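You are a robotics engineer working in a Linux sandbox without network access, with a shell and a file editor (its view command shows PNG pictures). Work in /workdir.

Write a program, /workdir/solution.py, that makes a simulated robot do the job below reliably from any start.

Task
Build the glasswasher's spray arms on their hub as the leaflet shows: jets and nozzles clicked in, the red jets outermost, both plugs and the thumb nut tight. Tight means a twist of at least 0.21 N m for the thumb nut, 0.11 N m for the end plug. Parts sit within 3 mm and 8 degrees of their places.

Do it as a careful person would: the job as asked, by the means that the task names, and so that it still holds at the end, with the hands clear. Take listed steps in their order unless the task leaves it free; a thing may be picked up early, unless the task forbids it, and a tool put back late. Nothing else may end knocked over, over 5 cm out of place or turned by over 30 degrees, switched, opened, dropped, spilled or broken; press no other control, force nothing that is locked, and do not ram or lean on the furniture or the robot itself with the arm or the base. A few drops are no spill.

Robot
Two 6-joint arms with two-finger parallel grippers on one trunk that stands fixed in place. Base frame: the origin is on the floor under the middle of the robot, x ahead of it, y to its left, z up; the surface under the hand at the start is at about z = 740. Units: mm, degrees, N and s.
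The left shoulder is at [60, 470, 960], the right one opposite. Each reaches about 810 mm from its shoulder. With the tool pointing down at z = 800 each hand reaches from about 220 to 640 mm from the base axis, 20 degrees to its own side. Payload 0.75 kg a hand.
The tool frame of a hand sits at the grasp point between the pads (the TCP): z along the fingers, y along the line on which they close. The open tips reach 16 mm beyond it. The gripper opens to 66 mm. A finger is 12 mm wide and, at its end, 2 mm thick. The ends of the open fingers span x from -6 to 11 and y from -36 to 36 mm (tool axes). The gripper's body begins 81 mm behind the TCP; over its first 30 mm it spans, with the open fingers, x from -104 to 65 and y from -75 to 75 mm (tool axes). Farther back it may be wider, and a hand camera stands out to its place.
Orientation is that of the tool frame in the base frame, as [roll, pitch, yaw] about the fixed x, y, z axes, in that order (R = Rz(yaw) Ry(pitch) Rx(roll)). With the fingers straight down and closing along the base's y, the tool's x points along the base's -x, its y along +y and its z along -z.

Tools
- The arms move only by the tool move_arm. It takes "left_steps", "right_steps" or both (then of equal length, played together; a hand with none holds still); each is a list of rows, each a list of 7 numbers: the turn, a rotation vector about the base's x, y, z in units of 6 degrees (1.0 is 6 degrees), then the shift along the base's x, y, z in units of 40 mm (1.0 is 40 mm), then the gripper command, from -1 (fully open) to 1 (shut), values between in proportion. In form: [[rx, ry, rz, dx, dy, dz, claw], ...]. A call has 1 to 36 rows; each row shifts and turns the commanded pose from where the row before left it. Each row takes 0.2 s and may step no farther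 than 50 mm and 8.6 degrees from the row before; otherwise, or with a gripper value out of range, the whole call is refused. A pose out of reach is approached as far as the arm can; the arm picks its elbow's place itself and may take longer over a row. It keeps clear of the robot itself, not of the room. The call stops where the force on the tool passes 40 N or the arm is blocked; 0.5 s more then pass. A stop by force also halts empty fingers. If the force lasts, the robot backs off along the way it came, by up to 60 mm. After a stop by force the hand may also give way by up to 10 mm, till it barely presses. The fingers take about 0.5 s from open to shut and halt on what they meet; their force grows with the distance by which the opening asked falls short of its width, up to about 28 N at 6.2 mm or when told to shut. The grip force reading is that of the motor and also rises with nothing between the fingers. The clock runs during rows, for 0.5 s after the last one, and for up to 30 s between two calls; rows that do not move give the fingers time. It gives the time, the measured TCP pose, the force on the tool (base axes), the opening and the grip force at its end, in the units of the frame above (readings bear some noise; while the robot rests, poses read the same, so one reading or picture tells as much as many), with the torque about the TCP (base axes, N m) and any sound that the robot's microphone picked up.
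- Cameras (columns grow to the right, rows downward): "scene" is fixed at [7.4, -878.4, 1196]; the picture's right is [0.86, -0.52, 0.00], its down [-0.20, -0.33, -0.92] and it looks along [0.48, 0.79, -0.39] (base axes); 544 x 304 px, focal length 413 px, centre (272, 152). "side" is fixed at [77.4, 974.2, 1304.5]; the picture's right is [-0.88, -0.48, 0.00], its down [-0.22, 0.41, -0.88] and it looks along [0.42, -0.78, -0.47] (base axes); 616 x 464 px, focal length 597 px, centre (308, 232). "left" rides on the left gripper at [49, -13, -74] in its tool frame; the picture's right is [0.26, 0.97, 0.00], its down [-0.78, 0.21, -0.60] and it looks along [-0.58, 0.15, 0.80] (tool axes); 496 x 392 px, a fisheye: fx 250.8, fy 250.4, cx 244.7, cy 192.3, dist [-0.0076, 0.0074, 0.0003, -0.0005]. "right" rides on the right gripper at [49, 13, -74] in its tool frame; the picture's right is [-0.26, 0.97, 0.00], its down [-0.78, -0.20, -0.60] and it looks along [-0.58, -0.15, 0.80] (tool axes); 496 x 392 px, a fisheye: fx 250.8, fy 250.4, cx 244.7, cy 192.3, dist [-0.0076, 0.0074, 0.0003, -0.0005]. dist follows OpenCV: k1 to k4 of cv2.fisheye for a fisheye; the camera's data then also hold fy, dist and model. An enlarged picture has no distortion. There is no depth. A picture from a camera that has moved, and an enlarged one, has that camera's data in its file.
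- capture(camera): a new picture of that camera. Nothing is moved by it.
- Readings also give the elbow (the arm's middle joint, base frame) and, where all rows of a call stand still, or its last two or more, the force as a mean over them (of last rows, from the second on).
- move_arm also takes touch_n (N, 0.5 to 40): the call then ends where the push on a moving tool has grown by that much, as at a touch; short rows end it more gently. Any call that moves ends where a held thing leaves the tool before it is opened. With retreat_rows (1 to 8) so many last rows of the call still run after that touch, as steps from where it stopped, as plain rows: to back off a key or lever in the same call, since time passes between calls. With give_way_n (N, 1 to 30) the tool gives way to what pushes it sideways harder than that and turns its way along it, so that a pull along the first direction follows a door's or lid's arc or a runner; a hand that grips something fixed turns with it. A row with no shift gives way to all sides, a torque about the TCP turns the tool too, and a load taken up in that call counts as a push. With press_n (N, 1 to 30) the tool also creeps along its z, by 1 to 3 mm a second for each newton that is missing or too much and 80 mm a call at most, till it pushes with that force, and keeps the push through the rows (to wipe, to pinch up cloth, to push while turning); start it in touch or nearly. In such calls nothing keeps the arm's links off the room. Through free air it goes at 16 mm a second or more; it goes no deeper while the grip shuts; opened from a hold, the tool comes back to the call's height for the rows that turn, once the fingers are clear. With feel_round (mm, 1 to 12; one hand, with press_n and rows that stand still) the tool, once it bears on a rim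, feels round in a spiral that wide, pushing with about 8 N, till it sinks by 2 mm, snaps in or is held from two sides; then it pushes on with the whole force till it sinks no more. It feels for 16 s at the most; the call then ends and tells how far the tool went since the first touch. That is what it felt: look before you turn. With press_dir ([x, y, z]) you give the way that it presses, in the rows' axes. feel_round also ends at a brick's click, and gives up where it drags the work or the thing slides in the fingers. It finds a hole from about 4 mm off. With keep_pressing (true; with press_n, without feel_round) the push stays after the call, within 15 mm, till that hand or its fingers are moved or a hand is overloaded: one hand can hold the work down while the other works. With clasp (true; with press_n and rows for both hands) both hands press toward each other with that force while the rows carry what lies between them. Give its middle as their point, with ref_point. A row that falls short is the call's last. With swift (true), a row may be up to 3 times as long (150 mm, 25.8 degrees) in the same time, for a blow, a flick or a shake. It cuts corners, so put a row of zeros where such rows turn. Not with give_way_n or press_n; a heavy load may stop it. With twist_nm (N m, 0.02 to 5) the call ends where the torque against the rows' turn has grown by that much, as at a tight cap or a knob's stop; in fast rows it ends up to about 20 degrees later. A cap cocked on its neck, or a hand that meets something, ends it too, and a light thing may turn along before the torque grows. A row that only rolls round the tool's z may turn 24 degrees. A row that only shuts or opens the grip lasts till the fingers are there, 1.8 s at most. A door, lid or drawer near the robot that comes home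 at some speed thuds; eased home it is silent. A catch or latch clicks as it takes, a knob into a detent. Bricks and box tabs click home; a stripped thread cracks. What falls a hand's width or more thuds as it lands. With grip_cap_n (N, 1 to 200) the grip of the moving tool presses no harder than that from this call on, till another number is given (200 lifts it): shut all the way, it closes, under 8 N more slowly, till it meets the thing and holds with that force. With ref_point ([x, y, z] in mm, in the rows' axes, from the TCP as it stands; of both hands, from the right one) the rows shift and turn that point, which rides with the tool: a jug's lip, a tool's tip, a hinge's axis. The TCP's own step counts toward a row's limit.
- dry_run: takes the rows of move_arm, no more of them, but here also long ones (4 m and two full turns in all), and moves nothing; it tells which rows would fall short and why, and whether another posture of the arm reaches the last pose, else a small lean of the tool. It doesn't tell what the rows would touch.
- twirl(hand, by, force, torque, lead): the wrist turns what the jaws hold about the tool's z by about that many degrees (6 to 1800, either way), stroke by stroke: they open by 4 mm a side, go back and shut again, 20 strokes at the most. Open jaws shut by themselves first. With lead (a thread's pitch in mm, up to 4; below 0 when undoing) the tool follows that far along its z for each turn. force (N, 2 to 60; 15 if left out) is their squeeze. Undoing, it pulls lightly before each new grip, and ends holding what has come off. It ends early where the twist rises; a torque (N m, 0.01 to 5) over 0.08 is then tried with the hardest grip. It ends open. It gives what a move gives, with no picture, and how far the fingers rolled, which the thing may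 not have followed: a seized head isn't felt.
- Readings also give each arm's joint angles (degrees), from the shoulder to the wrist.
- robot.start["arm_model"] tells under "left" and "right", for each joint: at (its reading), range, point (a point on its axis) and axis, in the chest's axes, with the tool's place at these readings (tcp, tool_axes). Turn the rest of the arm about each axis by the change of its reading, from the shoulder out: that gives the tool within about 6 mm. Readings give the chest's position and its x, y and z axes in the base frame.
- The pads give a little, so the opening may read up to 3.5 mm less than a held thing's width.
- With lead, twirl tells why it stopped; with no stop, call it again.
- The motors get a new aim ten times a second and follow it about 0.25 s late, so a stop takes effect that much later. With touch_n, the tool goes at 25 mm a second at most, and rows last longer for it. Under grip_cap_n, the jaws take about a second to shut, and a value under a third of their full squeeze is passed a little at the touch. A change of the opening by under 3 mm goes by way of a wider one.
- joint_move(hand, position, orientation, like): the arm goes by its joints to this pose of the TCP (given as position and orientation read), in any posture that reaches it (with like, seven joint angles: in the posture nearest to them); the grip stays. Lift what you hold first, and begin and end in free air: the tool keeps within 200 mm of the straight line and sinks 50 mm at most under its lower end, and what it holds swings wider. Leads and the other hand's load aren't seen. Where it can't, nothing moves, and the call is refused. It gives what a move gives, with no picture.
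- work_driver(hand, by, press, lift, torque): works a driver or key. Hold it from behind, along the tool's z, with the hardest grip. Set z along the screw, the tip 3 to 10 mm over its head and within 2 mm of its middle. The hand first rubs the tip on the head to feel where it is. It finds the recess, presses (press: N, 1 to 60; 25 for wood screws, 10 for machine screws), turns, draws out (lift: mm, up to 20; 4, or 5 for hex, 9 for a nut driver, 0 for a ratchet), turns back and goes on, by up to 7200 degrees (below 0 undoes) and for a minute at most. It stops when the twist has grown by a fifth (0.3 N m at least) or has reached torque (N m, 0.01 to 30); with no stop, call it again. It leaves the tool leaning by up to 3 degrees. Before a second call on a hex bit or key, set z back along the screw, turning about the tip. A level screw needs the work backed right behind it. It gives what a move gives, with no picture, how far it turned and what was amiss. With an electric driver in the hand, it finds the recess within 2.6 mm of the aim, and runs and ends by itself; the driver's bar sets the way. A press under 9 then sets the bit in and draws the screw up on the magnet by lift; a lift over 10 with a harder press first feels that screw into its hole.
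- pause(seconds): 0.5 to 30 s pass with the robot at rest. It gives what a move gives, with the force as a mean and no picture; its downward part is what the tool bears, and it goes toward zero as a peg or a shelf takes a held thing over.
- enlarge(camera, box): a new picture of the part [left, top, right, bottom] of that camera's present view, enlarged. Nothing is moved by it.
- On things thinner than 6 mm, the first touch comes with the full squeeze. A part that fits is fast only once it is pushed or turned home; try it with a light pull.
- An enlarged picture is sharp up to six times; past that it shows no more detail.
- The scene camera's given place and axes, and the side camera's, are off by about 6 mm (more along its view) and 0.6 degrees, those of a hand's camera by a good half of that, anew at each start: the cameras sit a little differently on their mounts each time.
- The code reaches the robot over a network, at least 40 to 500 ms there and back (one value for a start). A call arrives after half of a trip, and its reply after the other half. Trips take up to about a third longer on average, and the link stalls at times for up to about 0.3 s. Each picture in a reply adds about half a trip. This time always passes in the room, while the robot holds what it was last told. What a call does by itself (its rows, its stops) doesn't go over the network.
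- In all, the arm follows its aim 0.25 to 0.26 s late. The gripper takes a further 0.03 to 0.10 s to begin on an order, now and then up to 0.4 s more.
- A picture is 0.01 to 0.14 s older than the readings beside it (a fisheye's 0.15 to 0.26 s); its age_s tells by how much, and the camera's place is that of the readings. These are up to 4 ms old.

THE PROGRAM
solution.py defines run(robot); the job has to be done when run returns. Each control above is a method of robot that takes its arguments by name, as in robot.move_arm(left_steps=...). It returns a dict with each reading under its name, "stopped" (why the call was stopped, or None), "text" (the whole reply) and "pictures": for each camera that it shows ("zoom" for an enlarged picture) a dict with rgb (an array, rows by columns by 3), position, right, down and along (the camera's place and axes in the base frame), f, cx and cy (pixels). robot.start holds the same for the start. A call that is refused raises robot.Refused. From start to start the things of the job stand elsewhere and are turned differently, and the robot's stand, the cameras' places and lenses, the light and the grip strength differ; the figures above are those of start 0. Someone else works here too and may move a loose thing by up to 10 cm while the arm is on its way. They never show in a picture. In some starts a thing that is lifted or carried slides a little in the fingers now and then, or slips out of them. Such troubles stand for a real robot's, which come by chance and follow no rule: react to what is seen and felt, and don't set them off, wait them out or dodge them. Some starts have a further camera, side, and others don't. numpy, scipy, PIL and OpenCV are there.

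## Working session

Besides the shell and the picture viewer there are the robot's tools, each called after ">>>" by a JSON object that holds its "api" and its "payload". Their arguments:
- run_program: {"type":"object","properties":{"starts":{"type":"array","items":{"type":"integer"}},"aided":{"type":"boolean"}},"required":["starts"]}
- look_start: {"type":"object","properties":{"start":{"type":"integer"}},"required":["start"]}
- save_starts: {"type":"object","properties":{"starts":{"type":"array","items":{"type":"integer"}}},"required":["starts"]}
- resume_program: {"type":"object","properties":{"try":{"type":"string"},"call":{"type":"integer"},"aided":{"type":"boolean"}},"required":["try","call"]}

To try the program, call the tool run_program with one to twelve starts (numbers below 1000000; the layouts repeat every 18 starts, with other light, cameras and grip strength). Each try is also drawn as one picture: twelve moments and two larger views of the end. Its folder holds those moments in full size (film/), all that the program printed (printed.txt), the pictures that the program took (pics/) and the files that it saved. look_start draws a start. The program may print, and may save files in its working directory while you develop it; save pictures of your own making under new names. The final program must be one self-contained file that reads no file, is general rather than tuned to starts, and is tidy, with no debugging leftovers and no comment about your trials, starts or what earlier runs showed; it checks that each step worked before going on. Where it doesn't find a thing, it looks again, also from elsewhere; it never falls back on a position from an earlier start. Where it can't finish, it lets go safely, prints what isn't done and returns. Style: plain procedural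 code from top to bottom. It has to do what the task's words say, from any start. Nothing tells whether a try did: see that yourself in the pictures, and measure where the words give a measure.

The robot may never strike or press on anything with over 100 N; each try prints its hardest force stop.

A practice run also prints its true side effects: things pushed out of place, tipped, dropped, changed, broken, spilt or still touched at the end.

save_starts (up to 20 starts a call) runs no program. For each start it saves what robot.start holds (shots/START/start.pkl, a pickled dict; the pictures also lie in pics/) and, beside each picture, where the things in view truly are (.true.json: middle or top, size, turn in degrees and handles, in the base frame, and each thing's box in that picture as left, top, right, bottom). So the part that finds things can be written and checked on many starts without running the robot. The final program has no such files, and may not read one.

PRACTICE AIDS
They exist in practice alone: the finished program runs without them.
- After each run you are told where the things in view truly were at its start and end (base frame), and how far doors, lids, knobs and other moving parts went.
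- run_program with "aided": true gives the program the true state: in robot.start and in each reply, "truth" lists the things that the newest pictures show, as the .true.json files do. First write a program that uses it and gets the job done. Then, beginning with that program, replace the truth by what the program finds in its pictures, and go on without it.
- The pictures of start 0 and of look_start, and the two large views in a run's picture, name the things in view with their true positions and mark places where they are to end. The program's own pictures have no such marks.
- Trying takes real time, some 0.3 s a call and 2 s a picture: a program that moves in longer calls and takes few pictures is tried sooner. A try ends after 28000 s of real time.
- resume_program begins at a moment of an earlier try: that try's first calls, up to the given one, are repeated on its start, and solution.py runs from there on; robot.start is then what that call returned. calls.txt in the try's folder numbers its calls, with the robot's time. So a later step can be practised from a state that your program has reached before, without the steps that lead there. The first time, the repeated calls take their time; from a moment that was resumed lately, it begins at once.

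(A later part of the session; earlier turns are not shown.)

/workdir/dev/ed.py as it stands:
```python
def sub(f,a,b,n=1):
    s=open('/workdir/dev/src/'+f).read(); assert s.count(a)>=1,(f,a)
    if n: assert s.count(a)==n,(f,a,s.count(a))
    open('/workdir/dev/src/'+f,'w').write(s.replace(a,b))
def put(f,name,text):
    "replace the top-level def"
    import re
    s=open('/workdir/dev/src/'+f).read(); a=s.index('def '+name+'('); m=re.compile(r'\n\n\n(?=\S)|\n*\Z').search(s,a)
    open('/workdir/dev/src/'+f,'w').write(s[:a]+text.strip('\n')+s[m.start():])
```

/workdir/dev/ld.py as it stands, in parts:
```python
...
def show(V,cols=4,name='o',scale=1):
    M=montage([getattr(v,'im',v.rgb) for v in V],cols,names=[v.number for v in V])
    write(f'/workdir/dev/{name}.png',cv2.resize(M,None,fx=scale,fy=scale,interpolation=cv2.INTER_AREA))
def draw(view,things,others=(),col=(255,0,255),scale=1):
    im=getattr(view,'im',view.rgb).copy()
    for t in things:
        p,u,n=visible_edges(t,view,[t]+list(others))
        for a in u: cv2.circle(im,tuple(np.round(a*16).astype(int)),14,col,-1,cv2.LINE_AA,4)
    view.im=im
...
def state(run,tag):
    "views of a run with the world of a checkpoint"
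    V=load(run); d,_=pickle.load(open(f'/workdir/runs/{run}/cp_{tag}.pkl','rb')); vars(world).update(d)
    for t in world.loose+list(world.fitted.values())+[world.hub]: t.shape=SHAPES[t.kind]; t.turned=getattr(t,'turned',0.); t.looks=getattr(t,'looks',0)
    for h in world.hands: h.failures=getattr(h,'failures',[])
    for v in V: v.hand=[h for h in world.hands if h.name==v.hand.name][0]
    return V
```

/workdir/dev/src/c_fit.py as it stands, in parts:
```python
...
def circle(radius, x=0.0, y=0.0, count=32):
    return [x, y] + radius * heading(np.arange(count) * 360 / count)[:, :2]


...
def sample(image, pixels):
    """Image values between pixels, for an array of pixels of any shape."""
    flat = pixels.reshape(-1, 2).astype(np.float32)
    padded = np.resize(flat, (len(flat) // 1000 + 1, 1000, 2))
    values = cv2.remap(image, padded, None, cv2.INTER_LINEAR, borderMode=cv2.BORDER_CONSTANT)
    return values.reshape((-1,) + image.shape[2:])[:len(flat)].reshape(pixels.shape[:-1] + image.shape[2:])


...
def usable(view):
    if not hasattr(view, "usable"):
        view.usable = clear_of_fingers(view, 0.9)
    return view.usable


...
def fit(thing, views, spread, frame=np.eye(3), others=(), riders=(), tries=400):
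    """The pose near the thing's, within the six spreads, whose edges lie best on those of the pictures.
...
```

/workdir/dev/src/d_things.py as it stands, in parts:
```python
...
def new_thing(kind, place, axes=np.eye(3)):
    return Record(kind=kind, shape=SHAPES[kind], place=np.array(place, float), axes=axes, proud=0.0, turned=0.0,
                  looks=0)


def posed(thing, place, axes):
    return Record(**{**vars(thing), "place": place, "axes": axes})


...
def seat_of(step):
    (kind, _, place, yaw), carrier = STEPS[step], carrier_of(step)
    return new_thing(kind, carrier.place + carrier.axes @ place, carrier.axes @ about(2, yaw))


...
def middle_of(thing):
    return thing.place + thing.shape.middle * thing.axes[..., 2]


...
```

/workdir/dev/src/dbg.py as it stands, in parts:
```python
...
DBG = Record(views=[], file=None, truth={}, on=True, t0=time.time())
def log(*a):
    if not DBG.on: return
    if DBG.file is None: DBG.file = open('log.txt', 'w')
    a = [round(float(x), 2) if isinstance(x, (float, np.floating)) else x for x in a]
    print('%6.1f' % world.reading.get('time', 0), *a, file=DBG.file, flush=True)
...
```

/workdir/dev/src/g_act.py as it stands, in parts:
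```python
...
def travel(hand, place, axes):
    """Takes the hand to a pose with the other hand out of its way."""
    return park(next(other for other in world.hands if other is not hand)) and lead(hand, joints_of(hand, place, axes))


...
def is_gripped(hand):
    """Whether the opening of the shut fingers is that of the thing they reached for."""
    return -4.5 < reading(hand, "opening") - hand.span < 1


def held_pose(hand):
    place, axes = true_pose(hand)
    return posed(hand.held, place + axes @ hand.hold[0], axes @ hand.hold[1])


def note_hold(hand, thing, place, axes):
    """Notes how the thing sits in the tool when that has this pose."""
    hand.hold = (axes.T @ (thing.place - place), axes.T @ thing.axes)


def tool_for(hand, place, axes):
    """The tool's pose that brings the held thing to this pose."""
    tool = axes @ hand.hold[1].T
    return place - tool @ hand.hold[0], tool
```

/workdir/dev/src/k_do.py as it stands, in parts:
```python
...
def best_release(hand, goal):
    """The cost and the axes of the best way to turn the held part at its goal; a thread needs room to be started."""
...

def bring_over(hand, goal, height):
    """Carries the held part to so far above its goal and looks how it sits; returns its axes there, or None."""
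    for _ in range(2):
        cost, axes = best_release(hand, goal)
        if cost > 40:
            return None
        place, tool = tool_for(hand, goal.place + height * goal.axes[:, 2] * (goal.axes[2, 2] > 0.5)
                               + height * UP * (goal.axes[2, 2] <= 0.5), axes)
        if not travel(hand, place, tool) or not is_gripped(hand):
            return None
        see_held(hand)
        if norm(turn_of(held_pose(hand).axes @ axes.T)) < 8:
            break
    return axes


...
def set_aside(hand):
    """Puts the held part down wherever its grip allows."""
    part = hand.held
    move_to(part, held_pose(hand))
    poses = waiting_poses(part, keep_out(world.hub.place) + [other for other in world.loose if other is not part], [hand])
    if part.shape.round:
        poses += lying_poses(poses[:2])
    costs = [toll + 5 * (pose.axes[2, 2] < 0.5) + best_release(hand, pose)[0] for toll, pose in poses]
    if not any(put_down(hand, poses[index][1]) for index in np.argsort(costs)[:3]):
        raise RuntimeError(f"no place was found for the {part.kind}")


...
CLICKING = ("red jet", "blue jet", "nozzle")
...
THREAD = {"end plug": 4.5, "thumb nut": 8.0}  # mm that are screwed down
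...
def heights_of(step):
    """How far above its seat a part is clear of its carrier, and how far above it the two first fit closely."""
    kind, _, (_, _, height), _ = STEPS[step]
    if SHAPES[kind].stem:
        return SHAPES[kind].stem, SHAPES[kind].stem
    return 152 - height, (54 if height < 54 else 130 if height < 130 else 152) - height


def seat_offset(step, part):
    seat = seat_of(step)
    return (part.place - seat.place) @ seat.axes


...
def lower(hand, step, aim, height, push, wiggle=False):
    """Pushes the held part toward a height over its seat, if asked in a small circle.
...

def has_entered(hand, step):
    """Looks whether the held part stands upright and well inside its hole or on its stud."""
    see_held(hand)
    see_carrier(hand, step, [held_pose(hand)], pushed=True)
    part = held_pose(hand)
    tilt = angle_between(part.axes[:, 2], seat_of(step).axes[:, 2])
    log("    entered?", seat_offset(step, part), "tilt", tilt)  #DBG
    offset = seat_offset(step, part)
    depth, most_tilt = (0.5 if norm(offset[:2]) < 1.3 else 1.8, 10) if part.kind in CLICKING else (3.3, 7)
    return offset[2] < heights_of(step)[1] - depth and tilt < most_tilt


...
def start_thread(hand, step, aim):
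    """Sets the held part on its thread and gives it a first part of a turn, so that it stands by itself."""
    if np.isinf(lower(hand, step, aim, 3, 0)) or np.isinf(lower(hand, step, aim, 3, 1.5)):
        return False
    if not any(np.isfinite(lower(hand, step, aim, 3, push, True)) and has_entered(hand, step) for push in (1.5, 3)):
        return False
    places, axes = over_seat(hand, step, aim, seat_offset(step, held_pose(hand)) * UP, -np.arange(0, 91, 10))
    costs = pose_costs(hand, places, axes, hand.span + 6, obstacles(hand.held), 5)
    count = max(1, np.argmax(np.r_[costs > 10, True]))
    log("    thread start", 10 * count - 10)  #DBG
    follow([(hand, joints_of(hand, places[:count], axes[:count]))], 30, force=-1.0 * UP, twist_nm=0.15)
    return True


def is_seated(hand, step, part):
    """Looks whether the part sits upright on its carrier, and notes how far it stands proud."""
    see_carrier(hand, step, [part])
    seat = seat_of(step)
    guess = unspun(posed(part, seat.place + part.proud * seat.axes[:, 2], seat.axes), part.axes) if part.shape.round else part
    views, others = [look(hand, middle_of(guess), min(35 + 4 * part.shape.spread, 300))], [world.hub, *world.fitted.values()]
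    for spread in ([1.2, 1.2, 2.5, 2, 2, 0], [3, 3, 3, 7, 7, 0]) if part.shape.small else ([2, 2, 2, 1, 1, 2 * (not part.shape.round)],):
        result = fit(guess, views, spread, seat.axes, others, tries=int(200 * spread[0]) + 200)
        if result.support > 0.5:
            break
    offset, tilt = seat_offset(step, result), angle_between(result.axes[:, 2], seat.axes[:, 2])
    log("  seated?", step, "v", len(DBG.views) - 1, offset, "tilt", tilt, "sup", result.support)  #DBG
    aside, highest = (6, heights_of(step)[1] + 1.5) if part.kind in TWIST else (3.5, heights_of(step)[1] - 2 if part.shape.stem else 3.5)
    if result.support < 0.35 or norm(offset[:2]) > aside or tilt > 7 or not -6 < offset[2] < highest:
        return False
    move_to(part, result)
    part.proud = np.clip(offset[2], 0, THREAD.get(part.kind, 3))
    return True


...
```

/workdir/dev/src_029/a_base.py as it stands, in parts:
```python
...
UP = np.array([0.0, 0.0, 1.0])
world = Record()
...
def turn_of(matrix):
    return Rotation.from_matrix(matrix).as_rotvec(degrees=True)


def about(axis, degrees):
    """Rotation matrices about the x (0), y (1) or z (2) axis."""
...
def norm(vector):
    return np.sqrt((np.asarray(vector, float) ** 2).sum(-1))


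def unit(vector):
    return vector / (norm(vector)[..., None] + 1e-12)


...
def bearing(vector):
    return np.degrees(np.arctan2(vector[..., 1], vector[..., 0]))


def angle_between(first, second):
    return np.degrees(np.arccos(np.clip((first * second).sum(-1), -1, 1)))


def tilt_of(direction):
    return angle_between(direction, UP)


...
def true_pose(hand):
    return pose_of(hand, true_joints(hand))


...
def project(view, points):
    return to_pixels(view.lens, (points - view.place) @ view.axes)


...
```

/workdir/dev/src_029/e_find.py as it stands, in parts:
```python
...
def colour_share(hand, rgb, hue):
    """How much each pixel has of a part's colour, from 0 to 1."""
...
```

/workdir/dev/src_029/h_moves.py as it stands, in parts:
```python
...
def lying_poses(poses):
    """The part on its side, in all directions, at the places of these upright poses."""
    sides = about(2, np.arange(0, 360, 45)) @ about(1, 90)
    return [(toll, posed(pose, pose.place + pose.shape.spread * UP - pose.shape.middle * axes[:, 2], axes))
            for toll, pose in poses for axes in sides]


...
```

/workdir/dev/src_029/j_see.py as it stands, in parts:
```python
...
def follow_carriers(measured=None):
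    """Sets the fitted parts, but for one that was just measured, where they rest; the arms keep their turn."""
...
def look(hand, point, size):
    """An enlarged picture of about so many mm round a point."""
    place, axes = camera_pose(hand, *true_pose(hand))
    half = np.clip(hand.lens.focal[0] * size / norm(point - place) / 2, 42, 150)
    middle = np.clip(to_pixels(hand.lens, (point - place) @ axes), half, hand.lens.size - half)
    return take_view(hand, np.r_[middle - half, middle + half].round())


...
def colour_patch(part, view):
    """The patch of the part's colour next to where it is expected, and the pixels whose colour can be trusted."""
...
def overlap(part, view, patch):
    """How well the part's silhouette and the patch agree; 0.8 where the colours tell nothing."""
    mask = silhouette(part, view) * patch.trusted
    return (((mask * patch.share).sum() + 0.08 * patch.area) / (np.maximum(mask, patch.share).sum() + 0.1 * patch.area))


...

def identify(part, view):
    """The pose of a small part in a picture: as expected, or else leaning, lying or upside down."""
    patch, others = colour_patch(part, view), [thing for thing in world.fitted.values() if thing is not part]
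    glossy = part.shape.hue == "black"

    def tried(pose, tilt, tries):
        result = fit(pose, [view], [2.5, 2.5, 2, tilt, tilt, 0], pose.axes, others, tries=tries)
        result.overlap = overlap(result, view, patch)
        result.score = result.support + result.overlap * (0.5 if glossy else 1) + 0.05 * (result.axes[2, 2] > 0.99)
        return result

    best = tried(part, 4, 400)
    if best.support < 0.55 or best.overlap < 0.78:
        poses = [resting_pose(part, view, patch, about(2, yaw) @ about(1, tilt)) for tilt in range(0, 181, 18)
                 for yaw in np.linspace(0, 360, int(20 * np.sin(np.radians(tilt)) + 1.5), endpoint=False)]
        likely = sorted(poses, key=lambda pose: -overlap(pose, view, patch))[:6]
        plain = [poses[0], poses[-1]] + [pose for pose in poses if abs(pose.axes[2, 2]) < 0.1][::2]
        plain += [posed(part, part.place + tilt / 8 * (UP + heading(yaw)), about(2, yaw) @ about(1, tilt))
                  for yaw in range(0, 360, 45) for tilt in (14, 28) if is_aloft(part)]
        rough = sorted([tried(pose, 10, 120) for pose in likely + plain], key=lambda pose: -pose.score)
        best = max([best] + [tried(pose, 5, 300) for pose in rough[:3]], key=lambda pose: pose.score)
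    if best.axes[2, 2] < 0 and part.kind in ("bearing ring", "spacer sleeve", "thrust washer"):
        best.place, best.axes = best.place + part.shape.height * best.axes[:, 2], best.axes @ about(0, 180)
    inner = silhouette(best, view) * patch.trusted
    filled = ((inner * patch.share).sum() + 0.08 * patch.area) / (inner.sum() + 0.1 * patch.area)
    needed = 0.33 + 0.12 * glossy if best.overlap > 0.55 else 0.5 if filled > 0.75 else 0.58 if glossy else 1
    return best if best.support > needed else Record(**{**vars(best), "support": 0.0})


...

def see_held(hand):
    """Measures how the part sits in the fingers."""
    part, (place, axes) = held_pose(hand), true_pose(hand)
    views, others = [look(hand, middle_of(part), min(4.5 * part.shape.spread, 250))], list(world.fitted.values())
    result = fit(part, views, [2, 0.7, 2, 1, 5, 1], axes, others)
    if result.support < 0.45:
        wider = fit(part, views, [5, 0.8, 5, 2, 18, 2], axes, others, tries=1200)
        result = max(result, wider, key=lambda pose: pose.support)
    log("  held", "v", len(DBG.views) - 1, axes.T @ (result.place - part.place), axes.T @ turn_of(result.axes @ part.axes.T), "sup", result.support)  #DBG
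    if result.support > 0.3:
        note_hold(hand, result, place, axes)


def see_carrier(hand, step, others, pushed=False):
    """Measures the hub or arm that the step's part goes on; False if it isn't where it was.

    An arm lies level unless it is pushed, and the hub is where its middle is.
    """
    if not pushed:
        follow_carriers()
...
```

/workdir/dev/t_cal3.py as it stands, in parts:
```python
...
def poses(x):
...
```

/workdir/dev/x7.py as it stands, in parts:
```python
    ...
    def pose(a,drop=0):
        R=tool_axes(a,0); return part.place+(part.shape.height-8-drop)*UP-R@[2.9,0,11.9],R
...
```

```bash
cd /workdir; cat > /tmp/e2.py <<'EOF'
exec(open('/workdir/dev/ed.py').read())
put('k_do.py','has_entered','''
def measure_entry(hand, step):
    """Looks at the held part and its carrier; returns its offset from its seat and its tilt."""
    see_held(hand)
    see_carrier(hand, step, [held_pose(hand)], pushed=True)
    part = held_pose(hand)
    log("    entered?", seat_offset(step, part), "tilt", angle_between(part.axes[:, 2], seat_of(step).axes[:, 2]))  #DBG
    return seat_offset(step, part), angle_between(part.axes[:, 2], seat_of(step).axes[:, 2])


def has_entered(hand, step):
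    """Looks whether the held part stands upright and well inside its hole or on its stud."""
    offset, tilt = measure_entry(hand, step)
    depth, most_tilt = (0.5 if norm(offset[:2]) < 1.3 else 1.8, 10) if hand.held.kind in CLICKING else (3.3, 7)
    return offset[2] < heights_of(step)[1] - depth and tilt < most_tilt


def has_caught(hand, step, aim):
    """Lifts the held part a little and looks whether its carrier comes along; if so, lets both down again."""
    entry = heights_of(step)[1]
    lower(hand, step, aim, entry + 4, 0)
    if not is_gripped(hand) or measure_entry(hand, step)[0][2] > entry - 1:
        return False
    log("    CAUGHT")  #DBG
    follow_carriers()
    return np.isfinite(lower(hand, step, aim, THREAD[hand.held.kind], 0))
''')
sub('k_do.py','''    if not any(np.isfinite(lower(hand, step, aim, 3, push, True)) and has_entered(hand, step) for push in (1.5, 3)):
        return False
''','''    if not (any(np.isfinite(lower(hand, step, aim, 3, push, True)) and has_entered(hand, step) for push in (1.5, 3))
            or has_caught(hand, step, aim)):
        return False
''')
EOF
python3 /tmp/e2.py; grep -n "v 1[1-5][0-9] " runs/029_start37/log.txt | cut -c1-170 | head -40; grep -n "v 2[2-5][0-9] " runs/029_start30/log.txt | cut -c1-170 | head -40; grep CHECKP runs/029_start37/log.txt runs/029_start30/log.txt
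```

```text
320: 842.2   seated? 6 v 111 [-0.4 -0.7 -0.6] tilt 0.17 sup 0.83
323: 852.9   inspect blue jet v 112 [ 479.9 -138.8  743.7] d [-0.4 -0.1  0. ] tilt 0.69 sup 0.92 0.85
329: 863.8   held v 113 [-0.2 -0.2 -0.2] [ 0.2  0.4 -0.1] sup 0.72
330: 863.8   carrier v 114 [398.4  54.8 809.8] d [-0.4 -3.2  1. ] [0.  0.  0.7] sup 0.8 413
339: 877.3   carrier v 116 [398.4  55.1 809.5] d [0.1 0.4 0.7] [ 0.1 -0.2 -0. ] sup 0.82 474
340: 877.3   seated? 7 v 118 [0.4 0.3 1. ] tilt 0.59 sup 0.9
343: 884.0   inspect blue jet v 119 [ 366.3 -261.3  741. ] d [ 0.3  0.7 -3. ] tilt 0.76 sup 0.52 0.85
349: 899.2   held v 120 [-3.3  0.4  4.8] [  0.4 -12.2  -0.1] sup 0.3
350: 903.9   held v 121 [ 1.5 -0.2 -4.7] [-0.2 -1.6  0.1] sup 0.4
355: 912.7   inspect blue jet v 122 [ 490.7 -110.2  738. ] d [ 0.8  0.2 -3.7] tilt 0.6 sup 0.67 0.91
357: 917.5   inspect blue jet v 123 [ 490.6 -110.   738. ] d [-0.   0.2  0. ] tilt 1.0 sup 0.64 0.86
364: 930.3   held v 124 [-4.9  0.6  4.7] [ -0.7 -14.4   0.2] sup 0.29
365: 930.3   carrier v 125 [398.   55.3 810.6] d [-0.5  0.2  1.8] [0.5 0.  0.1] sup 0.77 450
372: 941.5   held v 127 [-0.3  0.3 -0.5] [ 0.  -0.3 -0. ] sup 0.33
373: 941.5   carrier v 128 [397.9  55.2 811.1] d [-0.  -0.   0.5] [-2.   0.2 -0.2] sup 0.82 446
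376: 945.2   held v 130 [ 1.3  0.2 -3.1] [-0.4 28.6  0.7] sup 0.23
377: 945.2   carrier v 131 [398.   55.3 810.9] d [ 0.1  0.1 -0.3] [-0.1  0.2 -0.8] sup 0.83 438
380: 948.5   held v 133 [-5.8  1.1  0.6] [-0.6 26.   0.8] sup 0.25
381: 948.5   carrier v 134 [398.   55.4 810.9] d [-0.  0.  0.] [-0.1  0.1 -0.4] sup 0.83 433
384: 951.7   held v 136 [-3.5  0.7  0.3] [  1.  -16.6  -0.2] sup 0.25
385: 951.7   carrier v 137 [398.1  55.2 810.9] d [ 0.1 -0.2 -0. ] [-0.  -0.   0.2] sup 0.82 432
388: 958.3   carrier v 139 [398.2  56.4 810.2] d [0.1 1.2 1.4] [ 0.5  0.1 -0.2] sup 0.81 764
389: 958.3   seated? 8 v 141 [-0.2  0.9  2.1] tilt 3.17 sup 0.49
391: 970.7   carrier v 142 [399.5  57.3 808.9] d [1.3 0.9 0.1] [-0.3 -0.3 -0.5] sup 0.72 530
392: 970.7   seated? 8 v 144 [-1.1  0.6  3.1] tilt 2.84 sup 0.6
403: 990.9   carrier v 145 [399.5  57.2 808.9] d [ 0.  -0.1  0.1] [-0.3 -0.2 -0.6] sup 0.7 554
404: 990.9   seated? 8 v 147 [-4.9 -4.7  3.3] tilt 0.2 sup 0.64
406: 996.2   inspect blue jet v 148 [410.8  99.9 825.8] d [ 5.5 -4.   0.6] tilt 0.92 sup 0.64 0.92
408:1001.0   inspect blue jet v 149 [410.1  98.9 825.3] d [-0.8 -1.  -0.5] tilt 0.93 sup 0.59 0.92
409:1001.0   carrier v 150 [399.1  56.9 808.9] d [-0.4 -0.3  0.1] [-0.2  0.   0.2] sup 0.68 1050
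410:1001.0   seated? 8 v 152 [-4.8 -4.6  3.1] tilt 0.31 sup 0.6
418:1013.8   held v 153 [ 3.   0.9 -1.9] [ 0.4  8.  -0.1] sup 0.29
419:1013.8   carrier v 154 [399.3  57.3 809. ] d [0.3 0.4 0.2] [-0.3 -0.  -0.1] sup 0.71 483
426:1025.0   held v 156 [-3.2  0.7  0.8] [ 0.7  0.6 -0.1] sup 0.17
427:1025.0   carrier v 157 [399.4  57.1 809. ] d [ 0.  -0.1  0. ] [-1.9  0.4  0.1] sup 0.69 359
430:1028.6   held v 159 [-3.9  0.7  2. ] [ 1.3 -0.1 -0.2] sup 0.18
572:1431.5   seated? 15 v 221 [-0.5  0.2  0.9] tilt 1.56 sup 0.86
575:1443.3   inspect nozzle v 222 [632.7 -62.  745.3] d [ 6.7 -4.   5.3] tilt 90.3 sup 0.77 0.87
577:1456.9   inspect nozzle v 223 [639.3 -34.6 744.3] d [ 6.6 27.4 -1. ] tilt 90.56 sup 0.0 0.52
579:1461.2   inspect nozzle v 224 [637.3 -43.5 743.8] d [ 4.6 18.5 -1.5] tilt 75.24 sup 0.56 0.65
581:1478.3   inspect nozzle v 225 [633.2 -64.2 744.3] d [ -4.1 -20.7   0.5] tilt 90.42 sup 0.8 0.93
583:1497.3   inspect nozzle v 226 [638.3 -38.  743.9] d [ 5.1 26.2 -0.3] tilt 83.42 sup 0.54 0.8
585:1509.6   inspect nozzle v 227 [638.2 -38.1 744. ] d [-0.1 -0.2  0. ] tilt 83.08 sup 0.58 0.83
590:1523.2   held v 228 [-3.   0.2  0.8] [ 3.1 -6.5  3. ] sup 0.53
591:1523.2   carrier v 229 [385.9 153.7 854.3] d [ 0.1 -0.3 -0.2] [-0.  -0.  -0.6] sup 0.51 29
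598:1536.1   held v 231 [-1.4  0.4 -2.8] [-0.3 -9.  -0.4] sup 0.43
599:1536.1   carrier v 232 [386.3 153.4 853.8] d [ 0.3 -0.4 -0.4] [-0.1 -0.6  0.6] sup 0.61 72
602:1542.1   held v 234 [-0.1  0.3 -1.1] [-0.7 -2.  -1. ] sup 0.47
603:1542.1   carrier v 235 [386.7 153.2 853.9] d [ 0.4 -0.2  0. ] [-0.1 -0.6  1.2] sup 0.71 67
606:1546.3   held v 237 [-0.2  0.1 -0.3] [-0.2 -0.4 -0.2] sup 0.45
607:1546.3   carrier v 238 [386.7 153.4 854.2] d [0.  0.2 0.4] [0.  0.  0.4] sup 0.71 67
610:1549.8   held v 240 [ 0.6  0.  -0.3] [-0.5 -2.2 -0.8] sup 0.45
611:1549.8   carrier v 241 [386.7 153.3 854. ] d [ 0.  -0.1 -0.2] [-0.  -0.3  0.1] sup 0.71 66
614:1557.0   carrier v 243 [387.  153.2 853.2] d [ 0.3 -0.  -1.3] [ 0.  -0.1 -3.1] sup 0.69 335
615:1557.0   seated? 16 v 245 [6.5 3.9 2.3] tilt 0.11 sup 0.59
617:1570.7   inspect nozzle v 246 [264.6 163.4 861.4] d [-2.1  4.6  6.6] tilt 87.42 sup 0.54 0.79
619:1594.3   inspect nozzle v 247 [265.8 160.7 865.2] d [ 1.2 -2.7  3.8] tilt 0.51 sup 0.55 0.82
621:1608.1   inspect nozzle v 248 [265.7 161.8 865.8] d [-0.1  1.1  0.6] tilt 0.33 sup 0.61 0.82
622:1608.1   carrier v 249 [386.9 154.1 854.1] d [-0.1  0.9 -0.4] [-0.1  0.   0.2] sup 0.78 345
623:1608.1   seated? 16 v 251 [6.2 4.2 3.3] tilt 0.13 sup 0.59
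629:1621.8   held v 252 [ 0.4  1.  -1.2] [ 0.2 -3.8 -0. ] sup 0.36
630:1621.8   carrier v 253 [387.3 154.3 853.5] d [ 0.3  0.2 -1. ] [-0.  -0.2 -0. ] sup 0.81 127
635:1631.8   held v 255 [0.5 0.1 0.1] [-0.   3.6  0. ] sup 0.34
636:1631.8   carrier v 256 [386.4 154.5 852.9] d [-0.8  0.2 -0.6] [-0.3 -1.4 -0.7] sup 0.56 59
639:1636.5   held v 258 [-0.8  0.1 -4.5] [-0.   1.6  0. ] sup 0.34
640:1636.5   carrier v 259 [386.3 154.4 852.6] d [-0.2 -0.1 -0.2] [-0.3 -0.7 -0.3] sup 0.58 57
runs/029_start37/log.txt:  65.3 CHECKPOINT survey call 35
runs/029_start37/log.txt: 229.7 CHECKPOINT site call 113
runs/029_start37/log.txt: 260.1 CHECKPOINT 0 call 134
runs/029_start37/log.txt: 296.0 CHECKPOINT 1 call 156
runs/029_start37/log.txt: 326.9 CHECKPOINT 2 call 177
runs/029_start37/log.txt: 530.3 CHECKPOINT 3 call 271
runs/029_start37/log.txt: 738.5 CHECKPOINT 4 call 366
runs/029_start37/log.txt: 777.2 CHECKPOINT 5 call 394
runs/029_start37/log.txt: 842.2 CHECKPOINT 6 call 435
runs/029_start37/log.txt: 877.3 CHECKPOINT 7 call 459
runs/029_start37/log.txt:1310.3 CHECKPOINT 8 call 750
runs/029_start37/log.txt:1350.5 CHECKPOINT 9 call 775
runs/029_start37/log.txt:1427.4 CHECKPOINT 10 call 812
runs/029_start37/log.txt:1461.0 CHECKPOINT 11 call 835
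runs/029_start37/log.txt:1494.7 CHECKPOINT 12 call 860
runs/029_start37/log.txt:1537.2 CHECKPOINT 13 call 888
runs/029_start37/log.txt:1591.8 CHECKPOINT 14 call 929
runs/029_start37/log.txt:1633.7 CHECKPOINT 15 call 960
runs/029_start37/log.txt:1677.0 CHECKPOINT 16 call 991
runs/029_start37/log.txt:1712.4 CHECKPOINT 17 call 1013
runs/029_start37/log.txt:2064.7 CHECKPOINT 18 call 1165
runs/029_start30/log.txt:  69.0 CHECKPOINT survey call 35
runs/029_start30/log.txt: 260.6 CHECKPOINT site call 126
runs/029_start30/log.txt: 423.6 CHECKPOINT 0 call 204
runs/029_start30/log.txt: 467.2 CHECKPOINT 1 call 228
runs/029_start30/log.txt: 501.8 CHECKPOINT 2 call 250
runs/029_start30/log.txt: 707.6 CHECKPOINT 3 call 332
runs/029_start30/log.txt: 944.2 CHECKPOINT 4 call 427
runs/029_start30/log.txt: 981.0 CHECKPOINT 5 call 450
runs/029_start30/log.txt:1076.6 CHECKPOINT 6 call 493
runs/029_start30/log.txt:1108.9 CHECKPOINT 7 call 515
runs/029_start30/log.txt:1140.6 CHECKPOINT 8 call 537
runs/029_start30/log.txt:1178.1 CHECKPOINT 9 call 560
runs/029_start30/log.txt:1220.9 CHECKPOINT 10 call 583
runs/029_start30/log.txt:1254.3 CHECKPOINT 11 call 604
runs/029_start30/log.txt:1287.8 CHECKPOINT 12 call 626
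runs/029_start30/log.txt:1335.1 CHECKPOINT 13 call 657
runs/029_start30/log.txt:1381.5 CHECKPOINT 14 call 685
runs/029_start30/log.txt:1431.5 CHECKPOINT 15 call 713
runs/029_start30/log.txt:1894.6 CHECKPOINT 16 call 899
runs/029_start30/log.txt:1934.0 CHECKPOINT 17 call 921
runs/029_start30/log.txt:2252.7 CHECKPOINT 18 call 1043
```

```bash
cd /workdir; cat > /tmp/e3.py <<'EOF'
exec(open('/workdir/dev/ed.py').read())
sub('j_see.py','''def identify(part, view):''','''def flipped(part):
    """A jet, nozzle or plug the other way up, with its head in the same place."""
    return posed(part, part.place + (part.shape.stem + part.shape.height) * part.axes[:, 2], part.axes @ about(0, 180))


def identify(part, view):''')
sub('j_see.py','''    patch, others = colour_patch(part, view), [thing for thing in world.fitted.values() if thing is not part]
    glossy = part.shape.hue == "black"
''','''    patch, others = colour_patch(part, view), [thing for thing in (world.hub, *world.fitted.values()) if thing is not part]
    glossy, sure = part.shape.hue == "black", 0.75 if part.kind in CLICKING else 0.55
''')
sub('j_see.py','''    if best.support < 0.55 or best.overlap < 0.78:
''','''    if best.support < sure or best.overlap < 0.78:
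''')
sub('j_see.py','''    if best.axes[2, 2] < 0 and part.kind in ("bearing ring"''','''    if best.support < sure and part.shape.stem:
        other, sight = flipped(best), unit(best.place - view.place)
        best = max([best] + [tried(posed(other, other.place + far * sight, other.axes), 6, 300) for far in (-9, 0, 9)],
                   key=lambda pose: pose.score)
    if best.axes[2, 2] < 0 and part.kind in ("bearing ring"''')
EOF
python3 /tmp/e3.py; cat > /tmp/t2.py <<'EOF'
exec(open('/workdir/dev/ld.py').read())
out=[]
for run,tag,kind,L in (('029_start37','7','blue jet',((119,[366,-262,744],0),(122,[490,-110.4,741.7],0),(148,[405.3,103.9,825.2],0),(112,[480,-139,744],0))),('029_start30','15','nozzle',((222,[626,-58,740],0),(223,[632.7,-62,745.3],1),(224,[632.7,-62,745.3],1),(226,[633.2,-64.2,744.3],1),(227,[638.3,-38,743.9],1),(246,[266.7,158.8,854.8],0),(247,[264.6,163.4,861.4],0),(248,[265.8,160.7,865.2],0)))):
  V=state(run,tag); last=np.eye(3)
  for n,place,keep in L:
    p=new_thing(kind,place,last if keep else np.eye(3)); v=Record(**vars(V[n])); 
    world.loose=[t for t in world.loose if norm(t.place-place)>30]
    t0=time.time(); r=identify(p,v); print(n,r.place,tilt_of(r.axes[:,2]).round(),bearing(r.axes[:,2]).round(),round(r.support,2),round(r.overlap,2),'%.1fs'%(time.time()-t0)); draw(v,[r]); out.append(v)
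    if n==222: last=r.axes
show(out,4,scale=.62)
EOF
python3 /tmp/t2.py
```

```text
119 [ 366.3 -261.3  741. ] 1.0 -165.0 0.52 0.85 2.2s
122 [ 490.7 -110.2  738. ] 1.0 -133.0 0.66 0.91 2.7s
148 [411.   99.9 825.7] 1.0 170.0 0.64 0.92 4.0s
112 [ 479.8 -138.8  743.7] 1.0 -137.0 0.92 0.85 0.1s
222 [632.7 -62.  745.3] 90.0 78.0 0.77 0.87 2.4s
223 [632.8 -62.3 744.7] 90.0 78.0 0.0 0.5 3.0s
224 [637.3 -43.5 743.8] 75.0 -118.0 0.56 0.65 3.0s
226 [638.4 -37.8 743.9] 83.0 -107.0 0.54 0.8 4.2s
227 [638.1 -38.3 744. ] 83.0 -107.0 0.56 0.83 3.6s
246 [264.2 163.  862.3] 91.0 -50.0 0.57 0.78 4.5s
247 [265.6 160.4 891.2] 179.0 52.0 0.72 0.9 4.3s
248 [265.6 162.4 892.4] 179.0 -100.0 0.71 0.83 5.7s
```

View /workdir/dev/o.png

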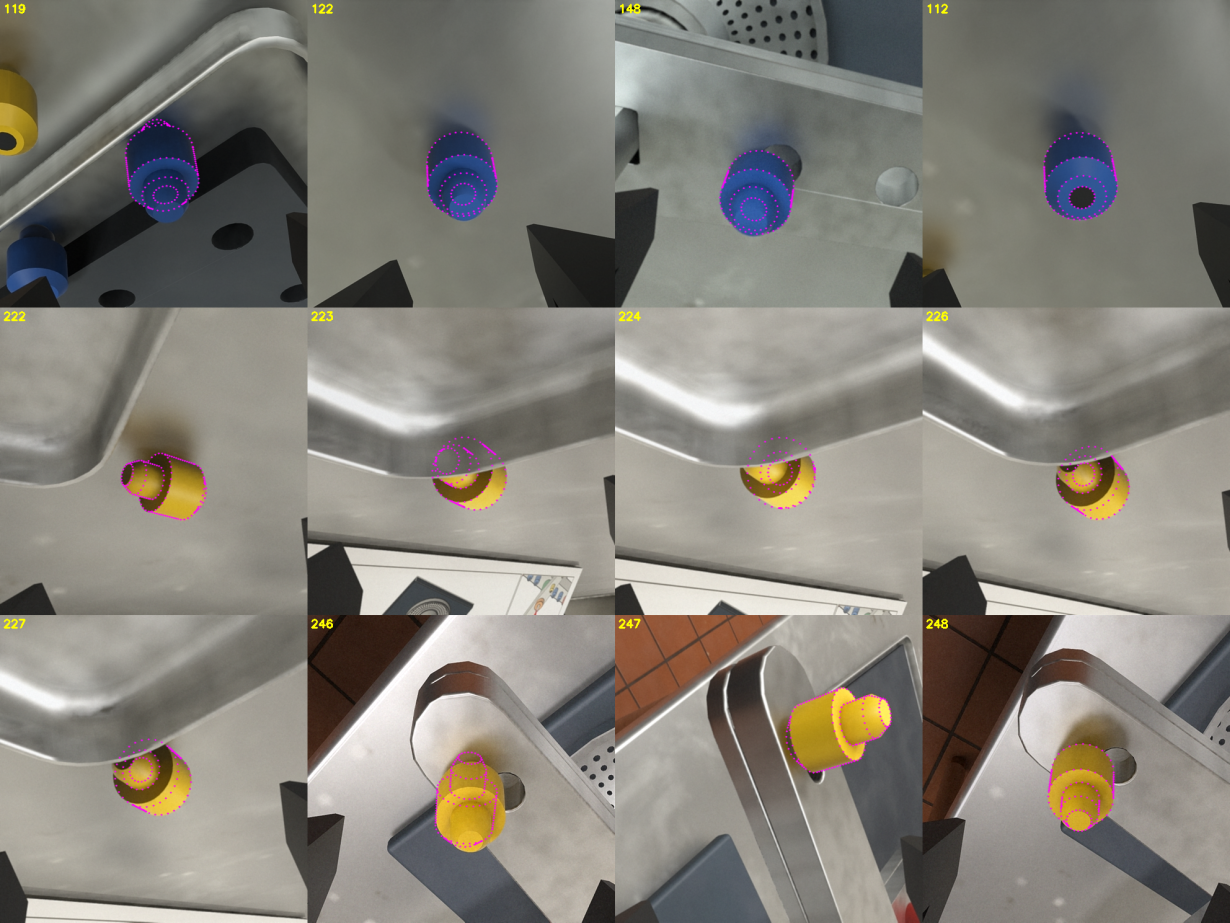

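```bash
cd /workdir; cat > /tmp/t3.py <<'EOF'
exec(open('/workdir/dev/ld.py').read())
V=state('029_start37','7'); out=[]
for n,place in ((119,[366,-262,744]),(122,[490,-110.4,741.7]),(148,[405.3,103.9,825.2])):
    p=new_thing('blue jet',place); v=Record(**vars(V[n])); world.loose=[t for t in world.loose if norm(t.place-place)>30]
    patch=colour_patch(p,v); b=identify(p,v); o=flipped(b); s=unit(b.place-v.place); R=[]
    for far in (-12,-6,0,6,12):
        q=posed(o,o.place+far*s,o.axes); r=fit(q,[v],[2.5,2.5,2,6,6,0],q.axes,[],tries=300); R.append(r); print(n,far,r.place,tilt_of(r.axes[:,2]).round(),round(r.support,2),round(overlap(r,v,patch),2))
    draw(v,[max(R,key=lambda r:r.support)]); out.append(v); out.append(Record(**vars(V[n])))
show(out,3,scale=.8)
EOF
python3 /tmp/t3.py
```

```text
119 -12 [ 358.  -256.   778.7] 174.0 0.33 0.82
119 -6 [ 362.  -258.8  773.9] 178.0 0.47 0.88
119 0 [ 365.7 -261.2  769.5] 179.0 0.51 0.88
119 6 [ 367.2 -262.1  767.6] 177.0 0.47 0.87
119 12 [ 370.9 -264.4  763.2] 173.0 0.33 0.84
122 -12 [ 486.2 -116.9  777.6] 174.0 0.39 0.81
122 -6 [ 488.7 -113.5  772.2] 178.0 0.44 0.87
122 0 [ 490.3 -110.5  766.4] 179.0 0.63 0.91
122 6 [ 490.5 -110.2  765.7] 179.0 0.63 0.92
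122 12 [ 492.3 -107.   759.9] 178.0 0.33 0.89
148 -12 [403.4 101.9 866.3] 177.0 0.32 0.79
148 -6 [406.9 101.3 861. ] 176.0 0.35 0.85
148 0 [410.3 100.1 854. ] 179.0 0.55 0.92
148 6 [411.3  99.8 853.3] 179.0 0.49 0.93
148 12 [415.1  99.1 848.7] 172.0 0.32 0.92
```

View /workdir/dev/o.png

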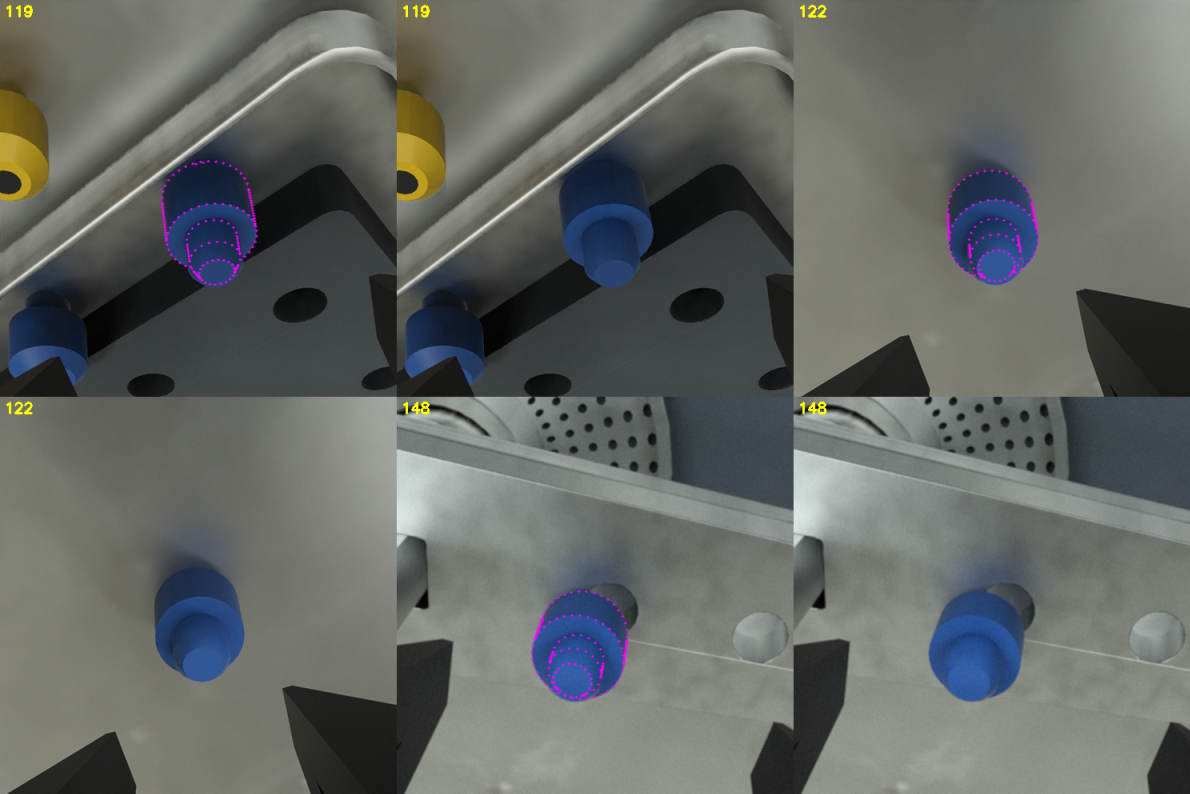

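```bash
cd /workdir; cat > /tmp/e4.py <<'EOF'
exec(open('/workdir/dev/ed.py').read())
sub('j_see.py','''def identify(part, view):''','''def bore_toll(part, view):
    """A toll on a pose in which a jet or nozzle would show its dark bore where the picture has its colour."""
    top = part.place + part.shape.height * part.axes[:, 2]
    if not part.shape.stem or part.shape.hue == "black" or unit(view.place - top) @ part.axes[:, 2] < 0.35:
        return 0.0
    pixels = project(view, top + circle(1.0, count=8) @ part.axes[:, :2].T)[None]
    return 0.3 * np.mean(colour_share(view.hand, sample(view.rgb, pixels), part.shape.hue) * (sample(usable(view), pixels) == 255))


def identify(part, view):''')
sub('j_see.py','''        result.score = result.support + result.overlap * (0.5 if glossy else 1) + 0.05 * (result.axes[2, 2] > 0.99)
''','''        result.score = (result.support + result.overlap * (0.5 if glossy else 1) + 0.05 * (result.axes[2, 2] > 0.99)
                        - bore_toll(result, view))
''')
sub('j_see.py',"    if best.support < sure or best.overlap < 0.78:","    if best.support - bore_toll(best, view) < sure or best.overlap < 0.78:")
sub('j_see.py',"    if best.support < sure and part.shape.stem:","    if best.support - bore_toll(best, view) < sure and part.shape.stem:")
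put('j_see.py','see_held','''
def see_held(hand):
    """Measures how the part sits in the fingers."""
    part, (place, axes) = held_pose(hand), true_pose(hand)
    views, others = [look(hand, middle_of(part), min(4.5 * part.shape.spread, 250))], [world.hub, *world.fitted.values()]

    def worth(pose):
        return pose.support - bore_toll(pose, views[0])

    result = fit(part, views, [2, 0.7, 2, 1, 5, 1], axes, others)
    if worth(result) < 0.45:
        result = max(result, fit(part, views, [5, 0.8, 5, 2, 18, 2], axes, others, tries=1200), key=worth)
    if worth(result) < 0.45 and part.shape.stem:
        other = fit(flipped(part), views, [4, 0.8, 4, 2, 10, 2], axes, others, tries=1200)
        result = other if worth(other) > worth(result) + 0.15 else result
    log("  held", "v", len(DBG.views) - 1, axes.T @ (result.place - part.place), axes.T @ turn_of(result.axes @ part.axes.T), "sup", result.support, "toll", bore_toll(result, views[0]))  #DBG
    if result.support > 0.3:
        note_hold(hand, result, place, axes)
''')
EOF
python3 /tmp/e4.py; python3 /tmp/t2.py
```

```text
119 [ 366.1 -261.5  768.9] 180.0 25.0 0.52 0.88 3.3s
122 [ 490.4 -110.3  766. ] 179.0 29.0 0.62 0.92 2.1s
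148 [410.6 100.  853.5] 179.0 -19.0 0.56 0.92 3.3s
112 [ 479.8 -138.8  743.7] 1.0 -137.0 0.92 0.85 0.1s
222 [632.7 -62.  745.3] 90.0 78.0 0.77 0.87 2.2s
223 [632.8 -62.3 744.7] 90.0 78.0 0.0 0.5 2.4s
224 [632.6 -62.8 744.5] 90.0 79.0 0.47 0.61 2.2s
226 [628.1 -64.8 750.9] 106.0 68.0 0.5 0.81 2.1s
227 [627.6 -65.7 751.5] 106.0 69.0 0.47 0.83 2.3s
246 [264.2 163.  862.3] 91.0 -50.0 0.57 0.78 3.9s
247 [265.6 160.4 891.2] 179.0 44.0 0.72 0.9 4.0s
248 [265.8 162.  891.9] 180.0 -116.0 0.67 0.83 4.3s
```

View /workdir/dev/o.png

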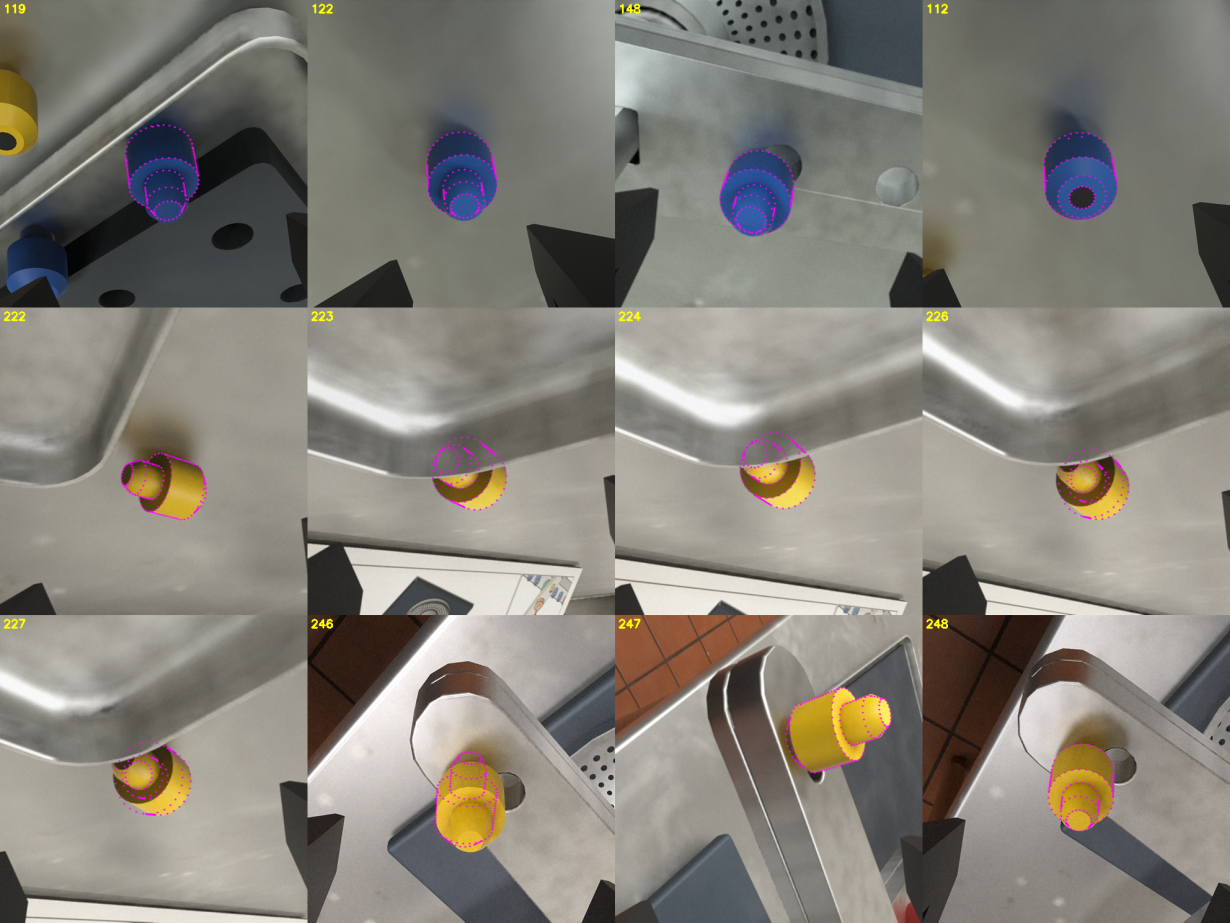

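```bash
cd /workdir; cat > /tmp/e5.py <<'EOF'
exec(open('/workdir/dev/ed.py').read())
sub('j_see.py','def see_held(hand):','def see_held(hand, may_flip=False):')
sub('j_see.py','    if worth(result) < 0.45 and part.shape.stem:','    if worth(result) < 0.45 and part.shape.stem and may_flip:')
put('k_do.py','bring_over','''
def bring_over(hand, goal, height):
    """Carries the held part to so far above its goal and looks how it sits; returns its axes there, or None."""
    for most_turn in (8, 20):
        cost, axes = best_release(hand, goal)
        above = goal.place + height * (goal.axes[:, 2] if goal.axes[2, 2] > 0.5 else UP)
        if cost > 40 or not travel(hand, *tool_for(hand, above, axes)) or not is_gripped(hand):
            return None
        see_held(hand, may_flip=True)
        if norm(turn_of(held_pose(hand).axes @ axes.T)) < most_turn:
            return axes
    return None
''')
sub('k_do.py','''    if part.shape.round:
        poses += lying_poses(poses[:2])
''','''    if part.shape.round:
        poses += lying_poses(poses[:2])
    if part.shape.stem:
        poses += [(toll, posed(pose, pose.place + part.shape.height * UP, about(0, 180))) for toll, pose in poses[:2]]
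''')
sub('k_do.py','''    if result.support < 0.35 or norm(offset[:2]) > aside''','''    if result.support - bore_toll(result, views[0]) < 0.35 or norm(offset[:2]) > aside''')
sub('k_do.py','''"tilt", tilt, "sup", result.support)  #DBG''','''"tilt", tilt, "sup", result.support, "toll", bore_toll(result, views[0]))  #DBG''')
EOF
python3 /tmp/e5.py; (python3 dev/t_plan.py 0,1,2,3,4,5,6,7,8 > /tmp/p1.txt 2>&1 & python3 dev/t_plan.py 9,10,11,12,13,14,15,16,17 > /tmp/p2.txt 2>&1; wait); cat /tmp/p1.txt /tmp/p2.txt
```

```text
0 [501. 116.] 77 -> [410. 130.] c1.4 thru/l0:1 | lS45:2 
     [4]r8:4>l15:0 [6]r22:5>l15+:1 [10]r22:5>l8+:0 [15]r0:4>l15+:0 [16]r45+:5 t12
1 [546.  -1.] 89 -> [400.  60.] c1.5 red /r8:0 spac/l15:1 thru/l0:1 | lS45:3 
     [4]r22:7>l30+:2 [6]r15:6>l15+:1 [16]r45+:5 t16
2 [ 558. -206.] 8 -> [ 400. -230.] c1.4 nozz/r8:0 | rS45:2 
     [2]r8:0>l22:7>r15r:1 [11]l15:4>r15:0 [12]l22+:6>r8:1 [17]l8:4>r0:1 t32
3 [451.  24.] 96 -> [420.  60.] c1.1 red /r8:0 | lS45:2 
     [6]r0:4>l15+:0 [15]r45+:5 [18]lS-52:9>l38:2 t7
4 [501.  57.] 88 -> [400. 100.] c1.3 blue/r8:0 nozz/l8:0 thru/l0:0 blue/l8:1 red /l15:1 | lS45:2 
     [2]l8:0>lS38:6>l15:1 [4]r0:5>l15:0 [6]r0:5>l15+:1 [10]r15:4>l15+:0 [15]r0:4>l15+:0 t46
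5 [438. 168.] 92 -> [450. 110.] c1.4 red /l8:0 blue/l22:1 | lS45:2 
     [2]l30:2>l15:0>lS30:6>l15r:2 [6]r8:4>l15+:0 [8]r15:4>l15+:0 [10]r8:4>l8+:0 [15]r0:5>l22+:1 [16]r45+:5 t35
6 [560. 150.] 157 -> [430. 190.] c7.0 | lS45:2 
     [0]r8:1>r15:1>r8:1>r15:5>l30:1 [3]r8:4>l15:0 [4]r45:8>l8:0 [6]r0:4>l15+:1 [8]r8:4>l15+:0 [9]r15:4>l15+:0 [10]r8:4>l15+:1 [15]r15:5>l15+:1 [18]r45+:8>l15:1 t37
7 [571.  48.] 107 -> [400. 100.] c1.5 nozz/r15:0 blue/l8:1 thru/l0:1 spac/l8:1 | lS45:3 
     [6]r0:4>l15+:1 [10]r45+:6 [15]r0:4>l15+:1 t18
8 [503. 171.] 85 -> [360. 170.] c1.5 thum/l8:1 | lS45:3 
     [2]l38:3>r38:2>lS38:5>l15:1 [4]r45:9>l15:1 [6]r8:6>l30+:2 [10]r15:6>l22+:1 [15]r15:4>l15+:1 t31
9 [579.  85.] 178 -> [390. 150.] c2.3 nozz/l8:0 nozz/l8:1 end /l15:1 rins/l0+:1 | lS45:3 
     [5]r0:4>l15+:1 [9]r8:4>l15+:0 [15]r0:4>l15+:1 t31
10 [572. 139.] 130 -> [410. 250.] c1.5 nozz/l8:0 thru/l8:0 spac/l0:1 bear/l15+:1 | lS45:3 
     [0]l8:1>r8:1>r15:1>r15:6>l30:1 [4]r15:4>l8:0 [5]r0:4>l15+:0 [6]r0:4>l8+:1 [8]r15:4>l15+:1 [9]r15:4>l15+:0 [10]r45:7>l15+:1 [14]r0:4>l15+:0 [15]r8:4>l15+:0 [17]r8:4>l8:1 t38
11 [569.  53.] 56 -> [410. 110.] c1.5 spac/l0:0 end /r8:0 wash/l8:2 | lS45:3 
     [4]r8:5>l15:1 [6]r0:6>l15+:1 [8]r45+:5 [10]r45:10>l15+:1 t42
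12 [500. 145.] 89 -> [390. 150.] c1.5 red /l8:0 blue/l15:0 red /l0:1 | lS45:3 
     [4]r8:5>l8:0 [15]l45+:7 t22
13 [553. 145.] 54 -> [450. 140.] c1.7 blue/l0:1 red /l0:1 nozz/r15:1 | lS45:3 
     [4]r0:6>l15:1 [6]r8:7>l30+:2 [10]r30:8>l30+:3 t13
14 [536.  19.] 4 -> [ 390. -170.] c1.9 blue/r15:0 nozz/r0:0 end /r0:0 blue/r15:0 blue/r8:1 | rS45:4 
     [2]l8:1>l15:7>r8r:2 [10]r45+:7 [12]l45+:6 t47
15 [451. -50.] 18 -> [390.  90.] c1.9 spac/l0:1 bear/l15+:1 | lS45:3 
     [4]r15:4>l15:0 [6]r8:4>l8+:1 [16]r15:4>l8+:1 t6
16 [ 475. -293.] 62 -> [ 475. -293.] c0.6 red /r0:1 
     [11]l0:4>r15:0 [12]l22+:7>r30+r:2 [16]r52+:11 [17]l15:5>r8:1 t26
17 [ 560. -185.] 109 -> [ 500. -220.] c1.2 blue/r8:0 | rS45:2 
     [2]l22:7>r22r:2 [11]l8:3>r8:0 [12]l22+:5>r0:0 [17]l8:5>r15:1 t54
```

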